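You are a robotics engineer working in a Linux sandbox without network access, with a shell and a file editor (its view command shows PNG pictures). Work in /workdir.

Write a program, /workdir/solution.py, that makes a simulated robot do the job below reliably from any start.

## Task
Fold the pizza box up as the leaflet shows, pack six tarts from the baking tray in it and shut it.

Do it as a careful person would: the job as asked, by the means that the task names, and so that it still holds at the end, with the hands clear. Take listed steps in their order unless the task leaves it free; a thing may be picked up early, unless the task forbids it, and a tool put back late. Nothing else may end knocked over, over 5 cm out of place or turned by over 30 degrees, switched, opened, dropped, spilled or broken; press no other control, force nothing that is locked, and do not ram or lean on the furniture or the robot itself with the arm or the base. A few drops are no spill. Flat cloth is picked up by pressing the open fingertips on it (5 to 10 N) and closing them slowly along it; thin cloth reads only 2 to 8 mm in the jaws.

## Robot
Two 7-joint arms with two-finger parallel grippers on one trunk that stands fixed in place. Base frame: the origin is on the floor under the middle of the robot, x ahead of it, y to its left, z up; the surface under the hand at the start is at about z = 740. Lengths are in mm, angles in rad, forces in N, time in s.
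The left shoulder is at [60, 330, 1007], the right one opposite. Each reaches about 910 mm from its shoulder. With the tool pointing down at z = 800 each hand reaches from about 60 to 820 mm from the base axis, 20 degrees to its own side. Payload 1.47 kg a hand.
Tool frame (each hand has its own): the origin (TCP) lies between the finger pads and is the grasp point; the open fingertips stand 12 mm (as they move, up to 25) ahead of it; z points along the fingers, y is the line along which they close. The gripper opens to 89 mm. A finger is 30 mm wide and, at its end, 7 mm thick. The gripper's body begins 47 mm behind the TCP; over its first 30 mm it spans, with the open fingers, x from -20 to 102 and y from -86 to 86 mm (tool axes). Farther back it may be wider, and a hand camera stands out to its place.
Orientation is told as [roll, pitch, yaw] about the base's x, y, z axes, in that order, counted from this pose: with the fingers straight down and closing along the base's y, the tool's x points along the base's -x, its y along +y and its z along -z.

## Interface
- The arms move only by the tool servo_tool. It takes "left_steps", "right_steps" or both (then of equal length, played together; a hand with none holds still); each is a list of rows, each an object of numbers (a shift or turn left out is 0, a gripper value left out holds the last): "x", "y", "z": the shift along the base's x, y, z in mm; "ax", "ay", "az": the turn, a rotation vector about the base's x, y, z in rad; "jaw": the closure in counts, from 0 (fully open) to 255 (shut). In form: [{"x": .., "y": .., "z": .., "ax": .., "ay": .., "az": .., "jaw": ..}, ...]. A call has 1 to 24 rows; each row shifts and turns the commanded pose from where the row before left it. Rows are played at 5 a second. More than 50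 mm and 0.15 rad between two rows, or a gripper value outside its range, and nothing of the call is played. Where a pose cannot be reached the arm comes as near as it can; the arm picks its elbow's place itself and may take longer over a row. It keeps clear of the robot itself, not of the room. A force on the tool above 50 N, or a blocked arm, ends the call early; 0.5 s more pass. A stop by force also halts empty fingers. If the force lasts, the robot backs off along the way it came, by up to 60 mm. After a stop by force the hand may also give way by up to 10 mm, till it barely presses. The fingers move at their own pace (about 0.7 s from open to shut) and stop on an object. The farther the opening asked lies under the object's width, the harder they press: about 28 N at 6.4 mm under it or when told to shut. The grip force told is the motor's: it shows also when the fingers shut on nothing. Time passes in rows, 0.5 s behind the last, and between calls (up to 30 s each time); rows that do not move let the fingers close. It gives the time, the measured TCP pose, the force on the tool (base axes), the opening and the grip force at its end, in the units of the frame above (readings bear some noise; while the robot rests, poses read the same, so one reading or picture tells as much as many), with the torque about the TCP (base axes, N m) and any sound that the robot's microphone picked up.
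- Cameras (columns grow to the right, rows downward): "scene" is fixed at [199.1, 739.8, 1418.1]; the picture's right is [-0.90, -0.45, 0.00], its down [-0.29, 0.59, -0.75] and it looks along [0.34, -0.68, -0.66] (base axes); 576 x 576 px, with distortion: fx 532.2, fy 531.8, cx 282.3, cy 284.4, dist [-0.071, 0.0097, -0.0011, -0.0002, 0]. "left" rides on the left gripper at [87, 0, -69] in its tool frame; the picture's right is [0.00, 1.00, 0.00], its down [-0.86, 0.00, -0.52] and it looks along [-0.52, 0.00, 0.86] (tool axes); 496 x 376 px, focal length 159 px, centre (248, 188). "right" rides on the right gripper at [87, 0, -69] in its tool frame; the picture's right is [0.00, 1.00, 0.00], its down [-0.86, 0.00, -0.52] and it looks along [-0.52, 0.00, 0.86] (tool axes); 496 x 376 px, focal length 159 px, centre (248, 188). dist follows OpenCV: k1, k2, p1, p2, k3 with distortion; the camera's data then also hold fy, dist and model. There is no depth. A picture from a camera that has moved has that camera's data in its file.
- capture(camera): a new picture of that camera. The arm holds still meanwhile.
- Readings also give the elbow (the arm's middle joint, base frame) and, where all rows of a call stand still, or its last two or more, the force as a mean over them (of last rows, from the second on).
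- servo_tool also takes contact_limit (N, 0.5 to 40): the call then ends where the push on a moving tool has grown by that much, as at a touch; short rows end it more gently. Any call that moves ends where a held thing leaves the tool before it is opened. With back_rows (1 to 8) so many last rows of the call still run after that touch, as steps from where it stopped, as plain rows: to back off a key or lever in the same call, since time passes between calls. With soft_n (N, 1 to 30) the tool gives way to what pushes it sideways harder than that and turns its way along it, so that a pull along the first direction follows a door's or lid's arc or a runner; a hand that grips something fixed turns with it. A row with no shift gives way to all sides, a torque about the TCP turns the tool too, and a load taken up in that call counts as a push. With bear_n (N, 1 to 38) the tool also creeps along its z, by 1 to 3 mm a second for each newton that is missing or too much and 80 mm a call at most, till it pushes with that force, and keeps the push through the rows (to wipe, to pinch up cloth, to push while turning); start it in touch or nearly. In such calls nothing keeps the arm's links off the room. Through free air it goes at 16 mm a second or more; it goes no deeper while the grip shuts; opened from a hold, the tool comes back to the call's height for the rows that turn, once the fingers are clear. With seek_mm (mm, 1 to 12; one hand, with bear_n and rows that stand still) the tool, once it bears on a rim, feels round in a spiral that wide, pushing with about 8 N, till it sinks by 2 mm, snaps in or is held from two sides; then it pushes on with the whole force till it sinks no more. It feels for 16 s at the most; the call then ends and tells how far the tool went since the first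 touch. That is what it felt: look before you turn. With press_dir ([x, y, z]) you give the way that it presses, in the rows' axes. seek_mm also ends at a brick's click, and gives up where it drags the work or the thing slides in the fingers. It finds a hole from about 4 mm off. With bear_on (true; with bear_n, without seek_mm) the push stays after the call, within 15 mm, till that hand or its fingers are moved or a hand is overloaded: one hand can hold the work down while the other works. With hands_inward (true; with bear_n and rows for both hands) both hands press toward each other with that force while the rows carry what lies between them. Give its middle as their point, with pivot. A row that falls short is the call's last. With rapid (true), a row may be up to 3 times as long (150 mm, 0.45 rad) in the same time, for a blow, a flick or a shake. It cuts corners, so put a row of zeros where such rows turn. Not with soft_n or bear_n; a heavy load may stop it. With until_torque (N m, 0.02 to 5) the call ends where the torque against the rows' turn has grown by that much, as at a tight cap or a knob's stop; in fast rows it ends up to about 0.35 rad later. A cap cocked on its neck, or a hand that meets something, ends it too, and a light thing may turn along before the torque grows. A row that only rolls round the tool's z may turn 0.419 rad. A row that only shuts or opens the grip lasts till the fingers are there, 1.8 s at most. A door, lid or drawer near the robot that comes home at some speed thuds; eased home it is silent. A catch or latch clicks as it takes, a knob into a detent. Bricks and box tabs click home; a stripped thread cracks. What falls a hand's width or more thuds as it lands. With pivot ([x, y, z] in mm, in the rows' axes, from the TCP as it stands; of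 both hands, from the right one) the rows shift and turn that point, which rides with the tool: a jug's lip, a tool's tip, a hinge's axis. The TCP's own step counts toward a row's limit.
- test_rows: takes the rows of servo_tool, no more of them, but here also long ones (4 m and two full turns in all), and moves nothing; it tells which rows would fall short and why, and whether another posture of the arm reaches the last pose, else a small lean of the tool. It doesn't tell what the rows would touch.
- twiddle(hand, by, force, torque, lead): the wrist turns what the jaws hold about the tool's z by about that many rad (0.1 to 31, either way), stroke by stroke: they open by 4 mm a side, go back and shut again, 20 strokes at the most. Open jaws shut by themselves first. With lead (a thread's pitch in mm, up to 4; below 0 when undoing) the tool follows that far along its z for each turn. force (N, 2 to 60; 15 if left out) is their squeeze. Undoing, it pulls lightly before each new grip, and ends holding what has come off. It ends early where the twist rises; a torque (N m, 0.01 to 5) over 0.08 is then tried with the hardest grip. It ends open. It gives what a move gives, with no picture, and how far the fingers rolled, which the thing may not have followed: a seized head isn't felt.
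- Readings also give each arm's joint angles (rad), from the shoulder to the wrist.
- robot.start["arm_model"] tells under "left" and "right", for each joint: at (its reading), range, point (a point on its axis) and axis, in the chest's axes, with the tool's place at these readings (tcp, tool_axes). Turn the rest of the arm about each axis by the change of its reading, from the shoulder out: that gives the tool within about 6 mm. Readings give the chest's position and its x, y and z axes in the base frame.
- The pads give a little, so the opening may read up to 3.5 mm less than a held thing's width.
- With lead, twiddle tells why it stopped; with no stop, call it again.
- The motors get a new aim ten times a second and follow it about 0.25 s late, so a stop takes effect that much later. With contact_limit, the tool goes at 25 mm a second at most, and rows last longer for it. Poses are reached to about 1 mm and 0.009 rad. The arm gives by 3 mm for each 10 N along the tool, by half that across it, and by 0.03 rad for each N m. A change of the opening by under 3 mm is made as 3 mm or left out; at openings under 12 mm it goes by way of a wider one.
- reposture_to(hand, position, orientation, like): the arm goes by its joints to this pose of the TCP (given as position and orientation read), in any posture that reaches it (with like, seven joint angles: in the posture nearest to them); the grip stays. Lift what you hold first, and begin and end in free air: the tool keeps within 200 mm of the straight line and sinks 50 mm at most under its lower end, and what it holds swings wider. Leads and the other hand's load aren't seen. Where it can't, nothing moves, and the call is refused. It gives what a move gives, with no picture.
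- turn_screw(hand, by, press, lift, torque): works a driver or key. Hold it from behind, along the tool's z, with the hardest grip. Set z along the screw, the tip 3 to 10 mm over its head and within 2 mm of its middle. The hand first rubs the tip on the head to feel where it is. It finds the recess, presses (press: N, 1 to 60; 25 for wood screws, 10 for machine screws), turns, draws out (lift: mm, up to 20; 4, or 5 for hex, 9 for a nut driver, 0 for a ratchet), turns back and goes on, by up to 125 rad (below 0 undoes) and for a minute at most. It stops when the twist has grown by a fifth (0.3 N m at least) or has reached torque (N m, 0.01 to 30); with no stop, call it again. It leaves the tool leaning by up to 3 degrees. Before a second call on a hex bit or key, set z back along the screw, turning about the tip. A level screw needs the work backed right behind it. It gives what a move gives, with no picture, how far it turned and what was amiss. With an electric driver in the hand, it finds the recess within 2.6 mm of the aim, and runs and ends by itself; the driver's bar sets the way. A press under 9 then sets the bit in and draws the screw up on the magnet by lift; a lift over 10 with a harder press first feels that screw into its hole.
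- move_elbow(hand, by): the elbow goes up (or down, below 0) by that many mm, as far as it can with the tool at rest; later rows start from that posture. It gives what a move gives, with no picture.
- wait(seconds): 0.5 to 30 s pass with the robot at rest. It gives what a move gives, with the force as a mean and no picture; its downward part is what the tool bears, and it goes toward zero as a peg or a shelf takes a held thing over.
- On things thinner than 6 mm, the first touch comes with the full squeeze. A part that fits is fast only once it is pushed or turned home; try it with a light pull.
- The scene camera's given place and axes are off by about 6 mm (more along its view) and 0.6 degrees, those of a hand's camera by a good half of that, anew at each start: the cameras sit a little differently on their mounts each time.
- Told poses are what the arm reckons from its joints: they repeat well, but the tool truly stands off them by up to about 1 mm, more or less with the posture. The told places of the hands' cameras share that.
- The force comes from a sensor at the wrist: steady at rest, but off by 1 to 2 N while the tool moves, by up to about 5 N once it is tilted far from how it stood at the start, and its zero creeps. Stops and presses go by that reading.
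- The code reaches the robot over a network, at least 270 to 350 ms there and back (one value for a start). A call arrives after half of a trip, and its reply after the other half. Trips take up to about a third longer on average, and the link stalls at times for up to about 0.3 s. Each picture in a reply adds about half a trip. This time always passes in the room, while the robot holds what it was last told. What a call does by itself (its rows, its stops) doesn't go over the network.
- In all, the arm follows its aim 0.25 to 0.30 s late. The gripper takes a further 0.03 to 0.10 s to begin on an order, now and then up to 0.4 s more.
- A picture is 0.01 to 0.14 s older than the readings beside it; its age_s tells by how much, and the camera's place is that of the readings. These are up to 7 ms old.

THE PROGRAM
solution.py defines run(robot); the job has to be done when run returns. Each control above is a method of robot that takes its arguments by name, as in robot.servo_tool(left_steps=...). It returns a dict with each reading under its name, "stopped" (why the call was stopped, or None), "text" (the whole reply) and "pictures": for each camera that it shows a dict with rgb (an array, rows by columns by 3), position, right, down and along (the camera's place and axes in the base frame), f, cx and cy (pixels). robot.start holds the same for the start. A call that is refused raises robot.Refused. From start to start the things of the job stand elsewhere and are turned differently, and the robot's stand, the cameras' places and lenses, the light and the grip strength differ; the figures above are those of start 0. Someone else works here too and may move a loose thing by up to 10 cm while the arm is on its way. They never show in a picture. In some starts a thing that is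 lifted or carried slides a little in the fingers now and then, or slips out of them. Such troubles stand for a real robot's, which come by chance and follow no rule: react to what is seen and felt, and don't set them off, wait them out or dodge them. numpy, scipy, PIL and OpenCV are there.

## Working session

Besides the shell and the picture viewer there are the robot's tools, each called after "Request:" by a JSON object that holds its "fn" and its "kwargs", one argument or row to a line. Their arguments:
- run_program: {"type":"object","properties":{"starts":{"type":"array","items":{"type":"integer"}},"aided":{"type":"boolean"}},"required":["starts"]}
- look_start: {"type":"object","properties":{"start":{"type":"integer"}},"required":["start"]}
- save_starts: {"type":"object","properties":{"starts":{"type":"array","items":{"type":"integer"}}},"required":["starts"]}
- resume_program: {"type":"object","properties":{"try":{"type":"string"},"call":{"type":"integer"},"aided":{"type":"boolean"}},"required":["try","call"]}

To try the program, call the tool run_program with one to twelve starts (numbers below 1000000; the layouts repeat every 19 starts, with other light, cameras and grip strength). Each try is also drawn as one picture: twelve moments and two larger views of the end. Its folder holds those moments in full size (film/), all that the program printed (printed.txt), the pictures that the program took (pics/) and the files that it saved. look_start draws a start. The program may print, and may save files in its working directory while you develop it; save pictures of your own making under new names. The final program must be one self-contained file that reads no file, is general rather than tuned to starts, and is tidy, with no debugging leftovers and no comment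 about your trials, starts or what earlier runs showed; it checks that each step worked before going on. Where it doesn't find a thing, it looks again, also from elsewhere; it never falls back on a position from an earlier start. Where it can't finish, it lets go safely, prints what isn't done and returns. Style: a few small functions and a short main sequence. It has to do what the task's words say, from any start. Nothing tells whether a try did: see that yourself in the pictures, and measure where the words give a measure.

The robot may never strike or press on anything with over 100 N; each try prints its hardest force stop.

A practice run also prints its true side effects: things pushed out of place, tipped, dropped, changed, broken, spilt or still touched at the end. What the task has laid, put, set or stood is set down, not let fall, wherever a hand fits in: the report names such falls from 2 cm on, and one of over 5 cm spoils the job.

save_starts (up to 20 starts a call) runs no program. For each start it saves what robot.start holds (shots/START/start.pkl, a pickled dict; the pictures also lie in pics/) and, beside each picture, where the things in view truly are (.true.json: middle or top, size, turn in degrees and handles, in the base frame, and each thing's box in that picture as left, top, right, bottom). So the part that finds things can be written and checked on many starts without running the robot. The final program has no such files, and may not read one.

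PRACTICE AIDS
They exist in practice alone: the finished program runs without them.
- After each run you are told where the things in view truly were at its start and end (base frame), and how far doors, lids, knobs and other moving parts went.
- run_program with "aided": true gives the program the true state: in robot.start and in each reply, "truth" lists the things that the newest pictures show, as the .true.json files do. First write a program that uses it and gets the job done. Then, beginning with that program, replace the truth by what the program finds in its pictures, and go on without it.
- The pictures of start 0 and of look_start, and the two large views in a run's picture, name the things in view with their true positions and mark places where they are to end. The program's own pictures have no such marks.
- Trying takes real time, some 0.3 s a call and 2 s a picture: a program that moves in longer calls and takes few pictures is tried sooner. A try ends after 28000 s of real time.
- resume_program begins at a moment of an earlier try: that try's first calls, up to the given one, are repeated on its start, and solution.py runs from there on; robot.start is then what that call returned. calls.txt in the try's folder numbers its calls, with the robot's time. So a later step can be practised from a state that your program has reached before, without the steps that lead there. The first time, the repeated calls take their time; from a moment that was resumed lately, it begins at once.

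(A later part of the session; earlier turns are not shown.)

Request:
{"fn": "run_program", "kwargs": {
  "starts": [240069,240070,240071,240072,240073,240074,240075]
}}

```text
start 240069: the program ran to its end; ended at 1122 s after 491 calls; force stops 0; side effects: none; picture: runs/156_start240069/film.png
truly, at the start (base frame, mm): pizza box middle [428.0, 122.0, 741.0], turned 25.0 degrees; tart middle [534.0, -142.0, 754.0], turned 80.0 degrees; pizza box inside top [428.0, 123.0, 743.0], turned 25.0 degrees; tart middle [601.0, -238.0, 754.0], turned -109.0 degrees; tart middle [699.0, -172.0, 754.0], turned -52.0 degrees; tart middle [616.0, -157.0, 754.0], turned -166.0 degrees; tart middle [684.0, -253.0, 754.0], turned 5.0 degrees; tart middle [519.0, -223.0, 754.0], turned 137.0 degrees; pizza box left side middle [320.0, 71.0, 741.0], turned to 0.0 degrees (shut 90.0, open 0.0); pizza box back wall middle [376.0, 234.0, 741.0], turned to -0.0 degrees (shut 90.0, open 0.0); pizza box left back ear middle [268.0, 183.0, 741.0], turned to 0.0 degrees (shut 90.0, open 0.0); pizza box front wall middle [481.0, 9.0, 741.0], turned to -0.0 degrees (shut 90.0, open 0.0); pizza box left front ear middle [374.0, -44.0, 741.0], turned to -0.0 degrees (shut 90.0, open 0.0); pizza box right side middle [536.0, 172.0, 741.0], turned to 0.0 degrees (shut 90.0, open 0.0); pizza box wall top middle [492.0, -14.0, 741.0], turned to 0.0 degrees (shut 90.0, open 0.0); pizza box right back ear middle [484.0, 284.0, 741.0], turned to 0.0 degrees (shut 90.0, open 0.0)
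truly, at the end (base frame, mm): pizza box middle [437.0, 43.0, 741.0], turned 0.0 degrees; tart middle [493.0, 93.0, 753.0], turned 136.0 degrees; pizza box inside top [437.0, 44.0, 743.0], turned 0.0 degrees; pizza box wall top middle [437.0, -56.0, 786.0], turned to 92.1 degrees (shut 90.0, open 0.0); pizza box front wall middle [437.0, -59.0, 764.0], turned to 89.4 degrees (shut 90.0, open 0.0); pizza box inner wall middle [437.0, -52.0, 764.0], turned to 87.0 degrees (shut 90.0, open 0.0); pizza box lid flap middle [437.0, -47.0, 762.0], turned to 85.0 degrees (shut 90.0, open 0.0); pizza box lid middle [437.0, 50.0, 783.0], turned to 94.6 degrees (shut 90.0, open 0.0); pizza box right front ear middle [505.0, -56.0, 764.0], turned to 89.6 degrees (shut 90.0, open 0.0); pizza box left lid wing middle [346.0, 48.0, 765.0], turned to 92.4 degrees (shut 90.0, open 0.0); pizza box left side middle [341.0, 43.0, 764.0], turned to 89.7 degrees (shut 90.0, open 0.0); pizza box right lid wing middle [529.0, 47.0, 765.0], turned to 90.9 degrees (shut 90.0, open 0.0); pizza box right side middle [534.0, 42.0, 764.0], turned to 90.0 degrees (shut 90.0, open 0.0); pizza box left back ear middle [367.0, 142.0, 764.0], turned to 89.4 degrees (shut 90.0, open 0.0); pizza box back wall middle [438.0, 145.0, 764.0], turned to 87.3 degrees (shut 90.0, open 0.0); pizza box right back ear middle [509.0, 141.0, 764.0], turned to 89.4 degrees (shut 90.0, open 0.0)
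truly, parts that move: pizza box left side turns from 90 (shut) to 0 (open) degrees: 0 at the start, 0 to 151.7 on the way, 89.7 at the end; pizza box back wall turns from 90 (shut) to 0 (open) degrees: -0 at the start, -2.5 to 90.5 on the way, 87.3 at the end; pizza box left back ear turns from 90 (shut) to 0 (open) degrees: 0 at the start, -49.2 to 151.4 on the way, 89.4 at the end; pizza box front wall turns from 90 (shut) to 0 (open) degrees: -0 at the start, -0 to 90.8 on the way, 89.4 at the end; pizza box left front ear turns from 90 (shut) to 0 (open) degrees: -0 at the start, -49.2 to 152.5 on the way, 89.6 at the end; pizza box right side turns from 90 (shut) to 0 (open) degrees: 0 at the start, 0 to 158.7 on the way, 90 at the end; pizza box wall top turns from 90 (shut) to 0 (open) degrees: 0 at the start, 0 to 98.4 on the way, 92.1 at the end; pizza box right back ear turns from 90 (shut) to 0 (open) degrees: 0 at the start, -72.3 to 153.4 on the way, 89.4 at the end
The box is folded, packed with six tarts and shut.

start 240070: the program ran to its end; ended at 1125 s after 487 calls; force stops 0; side effects: none; picture: runs/156_start240070/film.png
truly, at the start (base frame, mm): pizza box middle [607.0, 254.0, 741.0], turned 11.0 degrees; tart middle [660.0, -112.0, 754.0], turned -98.0 degrees; pizza box inside top [606.0, 256.0, 743.0], turned 11.0 degrees; tart middle [744.0, -111.0, 754.0], turned 16.0 degrees; tart middle [658.0, -29.0, 754.0], turned -155.0 degrees; tart middle [574.0, -31.0, 754.0], turned 91.0 degrees; tart middle [576.0, -114.0, 754.0], turned 148.0 degrees; tart middle [742.0, -28.0, 754.0], turned -41.0 degrees; pizza box left side middle [490.0, 231.0, 741.0], turned to 0.0 degrees (shut 90.0, open 0.0); pizza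 box left back ear middle [466.0, 352.0, 741.0], turned to 0.0 degrees (shut 90.0, open 0.0); pizza box left front ear middle [514.0, 107.0, 741.0], turned to -0.0 degrees (shut 90.0, open 0.0); pizza box back wall middle [583.0, 376.0, 741.0], turned to -0.0 degrees (shut 90.0, open 0.0); pizza box front wall middle [631.0, 132.0, 741.0], turned to -0.0 degrees (shut 90.0, open 0.0); pizza box wall top middle [636.0, 107.0, 741.0], turned to 0.0 degrees (shut 90.0, open 0.0); pizza box left lid wing middle [451.0, 475.0, 741.0], turned to 0.0 degrees (shut 90.0, open 0.0); pizza box inner wall middle [641.0, 82.0, 741.0], turned to 0.0 degrees (shut 90.0, open 0.0)
truly, at the end (base frame, mm): pizza box middle [436.0, 152.0, 741.0], turned 0.0 degrees; pizza box inside top [436.0, 154.0, 743.0], turned 0.0 degrees; pizza box wall top middle [435.0, 54.0, 786.0], turned to 91.9 degrees (shut 90.0, open 0.0); pizza box front wall middle [435.0, 50.0, 764.0], turned to 89.4 degrees (shut 90.0, open 0.0); pizza box inner wall middle [435.0, 57.0, 764.0], turned to 87.2 degrees (shut 90.0, open 0.0); pizza box lid flap middle [436.0, 62.0, 763.0], turned to 85.4 degrees (shut 90.0, open 0.0); pizza box lid middle [436.0, 159.0, 784.0], turned to 94.2 degrees (shut 90.0, open 0.0); pizza box right front ear middle [503.0, 53.0, 764.0], turned to 89.6 degrees (shut 90.0, open 0.0); pizza box left lid wing middle [345.0, 157.0, 766.0], turned to 92.3 degrees (shut 90.0, open 0.0); pizza box left side middle [340.0, 153.0, 764.0], turned to 90.0 degrees (shut 90.0, open 0.0); pizza box right lid wing middle [527.0, 156.0, 766.0], turned to 94.0 degrees (shut 90.0, open 0.0); pizza box right side middle [533.0, 151.0, 764.0], turned to 90.0 degrees (shut 90.0, open 0.0); pizza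 box left back ear middle [366.0, 251.0, 764.0], turned to 89.4 degrees (shut 90.0, open 0.0); pizza box back wall middle [437.0, 255.0, 764.0], turned to 87.3 degrees (shut 90.0, open 0.0); pizza box right back ear middle [508.0, 250.0, 764.0], turned to 89.4 degrees (shut 90.0, open 0.0); baking tray middle [659.0, -71.0, 744.0], turned 91.0 degrees
truly, parts that move: pizza box left side turns from 90 (shut) to 0 (open) degrees: 0 at the start, -0.1 to 151.7 on the way, 90 at the end; pizza box left back ear turns from 90 (shut) to 0 (open) degrees: 0 at the start, -49.1 to 151.4 on the way, 89.4 at the end; pizza box left front ear turns from 90 (shut) to 0 (open) degrees: -0 at the start, -49.2 to 151.3 on the way, 89.6 at the end; pizza box back wall turns from 90 (shut) to 0 (open) degrees: -0 at the start, -2.4 to 90.5 on the way, 87.3 at the end; pizza box front wall turns from 90 (shut) to 0 (open) degrees: -0 at the start, -0 to 90.7 on the way, 89.4 at the end; pizza box wall top turns from 90 (shut) to 0 (open) degrees: 0 at the start, 0 to 98.5 on the way, 91.9 at the end; pizza box left lid wing turns from 90 (shut) to 0 (open) degrees: 0 at the start, -0.1 to 156 on the way, 92.3 at the end; pizza box inner wall turns from 90 (shut) to 0 (open) degrees: 0 at the start, 0 to 109.3 on the way, 87.2 at the end
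The box is folded, packed with six tarts and shut.

start 240071: the program ran to its end; ended at 1176 s after 524 calls; force stops 0; side effects: none; picture: runs/156_start240071/film.png
truly, at the start (base frame, mm): pizza box middle [473.0, 272.0, 742.0], turned 39.0 degrees; tart middle [678.0, 35.0, 754.0], turned -37.0 degrees; pizza box inside top [472.0, 274.0, 743.0], turned 39.0 degrees; tart middle [511.0, 20.0, 754.0], turned 95.0 degrees; tart middle [602.0, -55.0, 754.0], turned -94.0 degrees; tart middle [518.0, -62.0, 754.0], turned 152.0 degrees; tart middle [595.0, 27.0, 754.0], turned -151.0 degrees; tart middle [686.0, -48.0, 754.0], turned 20.0 degrees; rinse arm middle [605.0, -210.0, 762.0], turned 0.0 degrees; wash arm middle [605.0, -285.0, 764.0], turned 0.0 degrees; wash nozzle middle [495.0, -365.0, 764.0], turned -90.0 degrees; baking tray middle [598.0, -14.0, 744.0], turned 95.0 degrees; wash nozzle middle [495.0, -415.0, 764.0], turned -90.0 degrees; pizza box left side middle [381.0, 197.0, 742.0], turned to 0.0 degrees (shut 90.0, open 0.0); pizza box left back ear middle [303.0, 292.0, 742.0], turned to 0.0 degrees (shut 90.0, open 0.0); pizza box left front ear middle [462.0, 99.0, 742.0], turned to 0.0 degrees (shut 90.0, open 0.0)
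truly, at the end (base frame, mm): pizza box middle [438.0, 216.0, 741.0], turned 0.0 degrees; pizza box inside top [438.0, 218.0, 743.0], turned 0.0 degrees; tart middle [383.0, 266.0, 753.0], turned 153.0 degrees; pizza box wall top middle [437.0, 118.0, 786.0], turned to 91.9 degrees (shut 90.0, open 0.0); pizza box front wall middle [437.0, 114.0, 764.0], turned to 89.4 degrees (shut 90.0, open 0.0); pizza box inner wall middle [437.0, 122.0, 764.0], turned to 87.2 degrees (shut 90.0, open 0.0); pizza box lid flap middle [437.0, 126.0, 762.0], turned to 85.0 degrees (shut 90.0, open 0.0); pizza box lid middle [438.0, 223.0, 783.0], turned to 94.6 degrees (shut 90.0, open 0.0); pizza box right front ear middle [505.0, 117.0, 764.0], turned to 89.6 degrees (shut 90.0, open 0.0); pizza box left lid wing middle [346.0, 221.0, 765.0], turned to 90.8 degrees (shut 90.0, open 0.0); pizza box left side middle [342.0, 217.0, 764.0], turned to 90.5 degrees (shut 90.0, open 0.0); pizza box right lid wing middle [529.0, 220.0, 765.0], turned to 91.9 degrees (shut 90.0, open 0.0); pizza box right side middle [534.0, 216.0, 764.0], turned to 90.1 degrees (shut 90.0, open 0.0); pizza box left back ear middle [368.0, 315.0, 764.0], turned to 89.4 degrees (shut 90.0, open 0.0); pizza box back wall middle [438.0, 319.0, 764.0], turned to 87.3 degrees (shut 90.0, open 0.0); pizza box right back ear middle [509.0, 314.0, 764.0], turned to 89.4 degrees (shut 90.0, open 0.0)
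truly, parts that move: pizza box left side turns from 90 (shut) to 0 (open) degrees: 0 at the start, 0 to 152.5 on the way, 90.5 at the end; pizza box left back ear turns from 90 (shut) to 0 (open) degrees: 0 at the start, -51.9 to 151.1 on the way, 89.4 at the end; pizza box left front ear turns from 90 (shut) to 0 (open) degrees: 0 at the start, -51.9 to 152 on the way, 89.6 at the end; pizza box right lid wing turns from 90 (shut) to 0 (open) degrees: 0 at the start, 0 to 162 on the way, 91.9 at the end; pizza box right back ear turns from 90 (shut) to 0 (open) degrees: 0 at the start, -72 to 152.5 on the way, 89.4 at the end; pizza box lid turns from 90 (shut) to 0 (open) degrees: 0 at the start, -2.6 to 94.6 on the way, 94.6 at the end; pizza box back wall turns from 90 (shut) to 0 (open) degrees: -0 at the start, -2.5 to 90.6 on the way, 87.3 at the end; pizza box inner wall turns from 90 (shut) to 0 (open) degrees: 0 at the start, 0 to 109.5 on the way, 87.2 at the end
The box is folded, packed with six tarts and shut.

start 240072: the program ran to its end; ended at 1046 s after 469 calls; force stops 0; side effects: none; picture: runs/156_start240072/film.png
truly, at the start (base frame, mm): pizza box middle [576.0, 196.0, 741.0], turned -3.0 degrees; tart middle [712.0, -80.0, 754.0], turned -157.0 degrees; pizza box inside top [576.0, 198.0, 743.0], turned -3.0 degrees; tart middle [628.0, -79.0, 754.0], turned 89.0 degrees; tart middle [796.0, -81.0, 754.0], turned -43.0 degrees; tart middle [711.0, -163.0, 754.0], turned -100.0 degrees; tart middle [795.0, -164.0, 754.0], turned 14.0 degrees; tart middle [627.0, -162.0, 754.0], turned 146.0 degrees; pizza box left side middle [457.0, 203.0, 741.0], turned to 0.0 degrees (shut 90.0, open 0.0); pizza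 box left back ear middle [465.0, 327.0, 741.0], turned to 0.0 degrees (shut 90.0, open 0.0); pizza box back wall middle [583.0, 320.0, 741.0], turned to -0.0 degrees (shut 90.0, open 0.0); pizza box left front ear middle [449.0, 77.0, 741.0], turned to -0.0 degrees (shut 90.0, open 0.0); pizza box front wall middle [568.0, 72.0, 741.0], turned to -0.0 degrees (shut 90.0, open 0.0); pizza box wall top middle [567.0, 46.0, 741.0], turned to 0.0 degrees (shut 90.0, open 0.0); pizza box right side middle [695.0, 189.0, 741.0], turned to 0.0 degrees (shut 90.0, open 0.0); pizza box inner wall middle [565.0, 21.0, 741.0], turned to 0.0 degrees (shut 90.0, open 0.0)
truly, at the end (base frame, mm): pizza box middle [438.0, 97.0, 741.0], turned 0.0 degrees; pizza box inside top [438.0, 99.0, 743.0], turned 0.0 degrees; pizza box wall top middle [438.0, -2.0, 786.0], turned to 91.9 degrees (shut 90.0, open 0.0); pizza box front wall middle [438.0, -5.0, 764.0], turned to 89.4 degrees (shut 90.0, open 0.0); pizza box inner wall middle [438.0, 2.0, 764.0], turned to 87.2 degrees (shut 90.0, open 0.0); pizza box lid flap middle [438.0, 7.0, 762.0], turned to 85.1 degrees (shut 90.0, open 0.0); pizza box lid middle [438.0, 104.0, 783.0], turned to 94.5 degrees (shut 90.0, open 0.0); pizza box left lid wing middle [346.0, 102.0, 766.0], turned to 90.3 degrees (shut 90.0, open 0.0); pizza box left side middle [341.0, 97.0, 764.0], turned to 90.0 degrees (shut 90.0, open 0.0); pizza box right lid wing middle [530.0, 101.0, 766.0], turned to 91.5 degrees (shut 90.0, open 0.0); pizza box right side middle [534.0, 97.0, 764.0], turned to 90.2 degrees (shut 90.0, open 0.0); pizza box left back ear middle [367.0, 196.0, 764.0], turned to 89.4 degrees (shut 90.0, open 0.0); pizza box back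 wall middle [438.0, 200.0, 764.0], turned to 87.3 degrees (shut 90.0, open 0.0); pizza box right back ear middle [509.0, 195.0, 764.0], turned to 89.4 degrees (shut 90.0, open 0.0); baking tray middle [711.0, -121.0, 744.0], turned 89.0 degrees
truly, parts that move: pizza box left side turns from 90 (shut) to 0 (open) degrees: 0 at the start, 0 to 152.7 on the way, 90 at the end; pizza box left back ear turns from 90 (shut) to 0 (open) degrees: 0 at the start, -52.7 to 150.2 on the way, 89.4 at the end; pizza box back wall turns from 90 (shut) to 0 (open) degrees: -0 at the start, -2.4 to 90.5 on the way, 87.3 at the end; pizza box left front ear turns from 90 (shut) to 0 (open) degrees: -0 at the start, -52.7 to 151.5 on the way, 89.6 at the end; pizza box front wall turns from 90 (shut) to 0 (open) degrees: -0 at the start, -0 to 90.7 on the way, 89.4 at the end; pizza box wall top turns from 90 (shut) to 0 (open) degrees: 0 at the start, 0 to 98.5 on the way, 91.9 at the end; pizza box right side turns from 90 (shut) to 0 (open) degrees: 0 at the start, 0 to 159.3 on the way, 90.2 at the end; pizza box inner wall turns from 90 (shut) to 0 (open) degrees: 0 at the start, 0 to 109.4 on the way, 87.2 at the end
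The box is folded, packed with six tarts and shut.

start 240073: the program ran to its end; ended at 1068 s after 482 calls; force stops 0; side effects: none; picture: runs/156_start240073/film.png
truly, at the start (base frame, mm): pizza box middle [637.0, 188.0, 741.0], turned -27.0 degrees; tart middle [541.0, -202.0, 754.0], turned 144.0 degrees; pizza box inside top [638.0, 190.0, 743.0], turned -27.0 degrees; tart middle [624.0, -206.0, 754.0], turned -102.0 degrees; tart middle [708.0, -210.0, 754.0], turned 12.0 degrees; tart middle [545.0, -119.0, 754.0], turned 87.0 degrees; tart middle [628.0, -123.0, 754.0], turned -159.0 degrees; tart middle [712.0, -127.0, 754.0], turned -45.0 degrees; pizza box left front ear middle [474.0, 129.0, 741.0], turned to -0.0 degrees (shut 90.0, open 0.0); pizza box left side middle [531.0, 242.0, 741.0], turned to 0.0 degrees (shut 90.0, open 0.0); pizza box front wall middle [581.0, 77.0, 741.0], turned to -0.0 degrees (shut 90.0, open 0.0); pizza box wall top middle [569.0, 54.0, 741.0], turned to 0.0 degrees (shut 90.0, open 0.0); pizza box inner wall middle [557.0, 32.0, 741.0], turned to 0.0 degrees (shut 90.0, open 0.0); pizza box left back ear middle [588.0, 352.0, 741.0], turned to 0.0 degrees (shut 90.0, open 0.0); rinse arm middle [655.0, -360.0, 762.0], turned 0.0 degrees; wash nozzle middle [545.0, -515.0, 764.0], turned -90.0 degrees
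truly, at the end (base frame, mm): pizza box middle [435.0, 62.0, 741.0], turned 0.0 degrees; pizza box inside top [435.0, 64.0, 743.0], turned 0.0 degrees; pizza box wall top middle [435.0, -37.0, 786.0], turned to 92.2 degrees (shut 90.0, open 0.0); pizza box front wall middle [435.0, -40.0, 764.0], turned to 89.4 degrees (shut 90.0, open 0.0); pizza box inner wall middle [435.0, -33.0, 764.0], turned to 86.9 degrees (shut 90.0, open 0.0); pizza box lid flap middle [435.0, -28.0, 762.0], turned to 85.1 degrees (shut 90.0, open 0.0); pizza box lid middle [435.0, 69.0, 783.0], turned to 94.5 degrees (shut 90.0, open 0.0); pizza box right front ear middle [503.0, -37.0, 764.0], turned to 89.6 degrees (shut 90.0, open 0.0); pizza box left lid wing middle [343.0, 67.0, 766.0], turned to 90.4 degrees (shut 90.0, open 0.0); pizza box left side middle [339.0, 62.0, 764.0], turned to 90.1 degrees (shut 90.0, open 0.0); pizza box right lid wing middle [527.0, 66.0, 766.0], turned to 92.7 degrees (shut 90.0, open 0.0); pizza box right side middle [532.0, 62.0, 764.0], turned to 90.1 degrees (shut 90.0, open 0.0); pizza box left back ear middle [365.0, 161.0, 764.0], turned to 89.4 degrees (shut 90.0, open 0.0); pizza box back wall middle [436.0, 165.0, 764.0], turned to 87.3 degrees (shut 90.0, open 0.0); pizza box right back ear middle [507.0, 160.0, 764.0], turned to 89.4 degrees (shut 90.0, open 0.0); baking tray middle [626.0, -164.0, 744.0], turned 87.0 degrees
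truly, parts that move: pizza box left front ear turns from 90 (shut) to 0 (open) degrees: -0 at the start, -53.4 to 150.9 on the way, 89.6 at the end; pizza box left side turns from 90 (shut) to 0 (open) degrees: 0 at the start, 0 to 152.9 on the way, 90.1 at the end; pizza box front wall turns from 90 (shut) to 0 (open) degrees: -0 at the start, -0 to 90.7 on the way, 89.4 at the end; pizza box wall top turns from 90 (shut) to 0 (open) degrees: 0 at the start, 0 to 98.5 on the way, 92.2 at the end; pizza box inner wall turns from 90 (shut) to 0 (open) degrees: 0 at the start, 0 to 109 on the way, 86.9 at the end; pizza box left back ear turns from 90 (shut) to 0 (open) degrees: 0 at the start, -53.3 to 147.2 on the way, 89.4 at the end; pizza box left lid wing turns from 90 (shut) to 0 (open) degrees: 0 at the start, -1.5 to 155.7 on the way, 90.4 at the end; pizza box right front ear turns from 90 (shut) to 0 (open) degrees: -0 at the start, -72.2 to 152.9 on the way, 89.6 at the end
The box is folded, packed with six tarts and shut.

start 240074: the program ran to its end; ended at 1023 s after 461 calls; force stops 0; side effects: none; picture: runs/156_start240074/film.png
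truly, at the start (base frame, mm): pizza box middle [586.0, 153.0, 741.0], turned 3.0 degrees; tart middle [707.0, -206.0, 754.0], turned 12.0 degrees; pizza box inside top [586.0, 155.0, 743.0], turned 3.0 degrees; tart middle [628.0, -118.0, 754.0], turned -159.0 degrees; tart middle [711.0, -123.0, 754.0], turned -45.0 degrees; tart middle [623.0, -201.0, 754.0], turned -102.0 degrees; tart middle [539.0, -196.0, 754.0], turned 144.0 degrees; tart middle [544.0, -113.0, 754.0], turned 87.0 degrees; pizza box left side middle [467.0, 147.0, 741.0], turned to 0.0 degrees (shut 90.0, open 0.0); pizza box left back ear middle [461.0, 271.0, 741.0], turned to 0.0 degrees (shut 90.0, open 0.0); pizza box left front ear middle [473.0, 21.0, 741.0], turned to -0.0 degrees (shut 90.0, open 0.0); pizza box back wall middle [580.0, 277.0, 741.0], turned to -0.0 degrees (shut 90.0, open 0.0); pizza box front wall middle [592.0, 29.0, 741.0], turned to -0.0 degrees (shut 90.0, open 0.0); pizza box wall top middle [593.0, 3.0, 741.0], turned to 0.0 degrees (shut 90.0, open 0.0); pizza box inner wall middle [594.0, -22.0, 741.0], turned to 0.0 degrees (shut 90.0, open 0.0); pizza box left lid wing middle [465.0, 394.0, 741.0], turned to 0.0 degrees (shut 90.0, open 0.0)
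truly, at the end (base frame, mm): pizza box middle [439.0, 70.0, 741.0], turned 0.0 degrees; tart middle [496.0, 121.0, 753.0], turned 144.0 degrees; pizza box inside top [439.0, 72.0, 743.0], turned 0.0 degrees; pizza box wall top middle [439.0, -28.0, 786.0], turned to 91.9 degrees (shut 90.0, open 0.0); pizza box front wall middle [439.0, -32.0, 764.0], turned to 89.4 degrees (shut 90.0, open 0.0); pizza box inner wall middle [439.0, -25.0, 764.0], turned to 87.2 degrees (shut 90.0, open 0.0); pizza box lid flap middle [439.0, -20.0, 762.0], turned to 85.0 degrees (shut 90.0, open 0.0); pizza box lid middle [439.0, 77.0, 783.0], turned to 94.6 degrees (shut 90.0, open 0.0); pizza box right front ear middle [507.0, -28.0, 764.0], turned to 89.6 degrees (shut 90.0, open 0.0); pizza box left lid wing middle [347.0, 75.0, 765.0], turned to 90.7 degrees (shut 90.0, open 0.0); pizza box left side middle [342.0, 70.0, 764.0], turned to 89.9 degrees (shut 90.0, open 0.0); pizza box right lid wing middle [531.0, 75.0, 765.0], turned to 90.8 degrees (shut 90.0, open 0.0); pizza box right side middle [535.0, 70.0, 764.0], turned to 90.0 degrees (shut 90.0, open 0.0); pizza box left back ear middle [367.0, 168.0, 764.0], turned to 89.4 degrees (shut 90.0, open 0.0); pizza box back wall middle [439.0, 173.0, 764.0], turned to 87.3 degrees (shut 90.0, open 0.0); pizza box right back ear middle [510.0, 169.0, 764.0], turned to 89.4 degrees (shut 90.0, open 0.0)
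truly, parts that move: pizza box left side turns from 90 (shut) to 0 (open) degrees: 0 at the start, 0 to 153.1 on the way, 89.9 at the end; pizza box left back ear turns from 90 (shut) to 0 (open) degrees: 0 at the start, -54 to 151.2 on the way, 89.4 at the end; pizza box left front ear turns from 90 (shut) to 0 (open) degrees: -0 at the start, -54.1 to 151.1 on the way, 89.6 at the end; pizza box back wall turns from 90 (shut) to 0 (open) degrees: -0 at the start, -2.4 to 90.5 on the way, 87.3 at the end; pizza box front wall turns from 90 (shut) to 0 (open) degrees: -0 at the start, -0 to 90.7 on the way, 89.4 at the end; pizza box wall top turns from 90 (shut) to 0 (open) degrees: 0 at the start, 0 to 98.4 on the way, 91.9 at the end; pizza box inner wall turns from 90 (shut) to 0 (open) degrees: 0 at the start, 0 to 109 on the way, 87.2 at the end; pizza box left lid wing turns from 90 (shut) to 0 (open) degrees: 0 at the start, -0.6 to 157.2 on the way, 90.7 at the end
The box is folded, packed with six tarts and shut.

start 240075: the program ran to its end; ended at 1127 s after 493 calls; force stops 0; side effects: none; picture: runs/156_start240075/film.png
truly, at the start (base frame, mm): pizza box middle [570.0, 161.0, 741.0], turned 29.0 degrees; tart middle [729.0, -85.0, 754.0], turned -30.0 degrees; pizza box inside top [569.0, 163.0, 743.0], turned 29.0 degrees; tart middle [747.0, -166.0, 754.0], turned 27.0 degrees; tart middle [665.0, -184.0, 754.0], turned -87.0 degrees; tart middle [565.0, -121.0, 754.0], turned 102.0 degrees; tart middle [647.0, -103.0, 754.0], turned -144.0 degrees; tart middle [583.0, -202.0, 754.0], turned 159.0 degrees; pizza box left side middle [465.0, 104.0, 741.0], turned to 0.0 degrees (shut 90.0, open 0.0); pizza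 box left back ear middle [406.0, 213.0, 741.0], turned to 0.0 degrees (shut 90.0, open 0.0); pizza box back wall middle [510.0, 271.0, 741.0], turned to -0.0 degrees (shut 90.0, open 0.0); pizza box left front ear middle [526.0, -7.0, 741.0], turned to -0.0 degrees (shut 90.0, open 0.0); rinse arm middle [655.0, -360.0, 762.0], turned 0.0 degrees; pizza box left lid wing middle [356.0, 325.0, 741.0], turned to 0.0 degrees (shut 90.0, open 0.0); pizza box front wall middle [629.0, 52.0, 741.0], turned to -0.0 degrees (shut 90.0, open 0.0); baking tray middle [656.0, -143.0, 744.0], turned 102.0 degrees
truly, at the end (base frame, mm): pizza box middle [439.0, 92.0, 741.0], turned -1.0 degrees; pizza box inside top [439.0, 94.0, 743.0], turned -1.0 degrees; pizza box wall top middle [438.0, -7.0, 786.0], turned to 91.8 degrees (shut 90.0, open 0.0); pizza box front wall middle [438.0, -10.0, 764.0], turned to 89.4 degrees (shut 90.0, open 0.0); pizza box inner wall middle [438.0, -3.0, 764.0], turned to 87.3 degrees (shut 90.0, open 0.0); pizza box lid flap middle [438.0, 2.0, 762.0], turned to 85.1 degrees (shut 90.0, open 0.0); pizza box lid middle [439.0, 99.0, 783.0], turned to 94.5 degrees (shut 90.0, open 0.0); pizza box right front ear middle [506.0, -7.0, 764.0], turned to 89.6 degrees (shut 90.0, open 0.0); pizza box left lid wing middle [348.0, 97.0, 766.0], turned to 91.6 degrees (shut 90.0, open 0.0); pizza box left side middle [343.0, 93.0, 764.0], turned to 90.1 degrees (shut 90.0, open 0.0); pizza box right lid wing middle [530.0, 96.0, 766.0], turned to 92.3 degrees (shut 90.0, open 0.0); pizza box right side middle [535.0, 91.0, 764.0], turned to 90.2 degrees (shut 90.0, open 0.0); pizza box left back ear middle [369.0, 191.0, 764.0], turned to 89.4 degrees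 (shut 90.0, open 0.0); pizza box back wall middle [440.0, 195.0, 764.0], turned to 87.3 degrees (shut 90.0, open 0.0); pizza box right back ear middle [511.0, 190.0, 764.0], turned to 89.4 degrees (shut 90.0, open 0.0); baking tray middle [656.0, -143.0, 744.0], turned 102.0 degrees
truly, parts that move: pizza box left side turns from 90 (shut) to 0 (open) degrees: 0 at the start, -0.1 to 152.3 on the way, 90.1 at the end; pizza box left back ear turns from 90 (shut) to 0 (open) degrees: 0 at the start, -51 to 149.3 on the way, 89.4 at the end; pizza box back wall turns from 90 (shut) to 0 (open) degrees: -0 at the start, -2.5 to 90.6 on the way, 87.3 at the end; pizza box left front ear turns from 90 (shut) to 0 (open) degrees: -0 at the start, -51.1 to 151.4 on the way, 89.6 at the end; pizza box left lid wing turns from 90 (shut) to 0 (open) degrees: 0 at the start, -0.8 to 158.4 on the way, 91.6 at the end; pizza box front wall turns from 90 (shut) to 0 (open) degrees: -0 at the start, -0 to 90.7 on the way, 89.4 at the end; pizza box lid flap turns from 90 (shut) to 0 (open) degrees: 0 at the start, -1.2 to 114.1 on the way, 85.1 at the end; pizza box right lid wing turns from 90 (shut) to 0 (open) degrees: 0 at the start, -0.4 to 161.5 on the way, 92.3 at the end
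The box is folded, packed with six tarts and shut.
```

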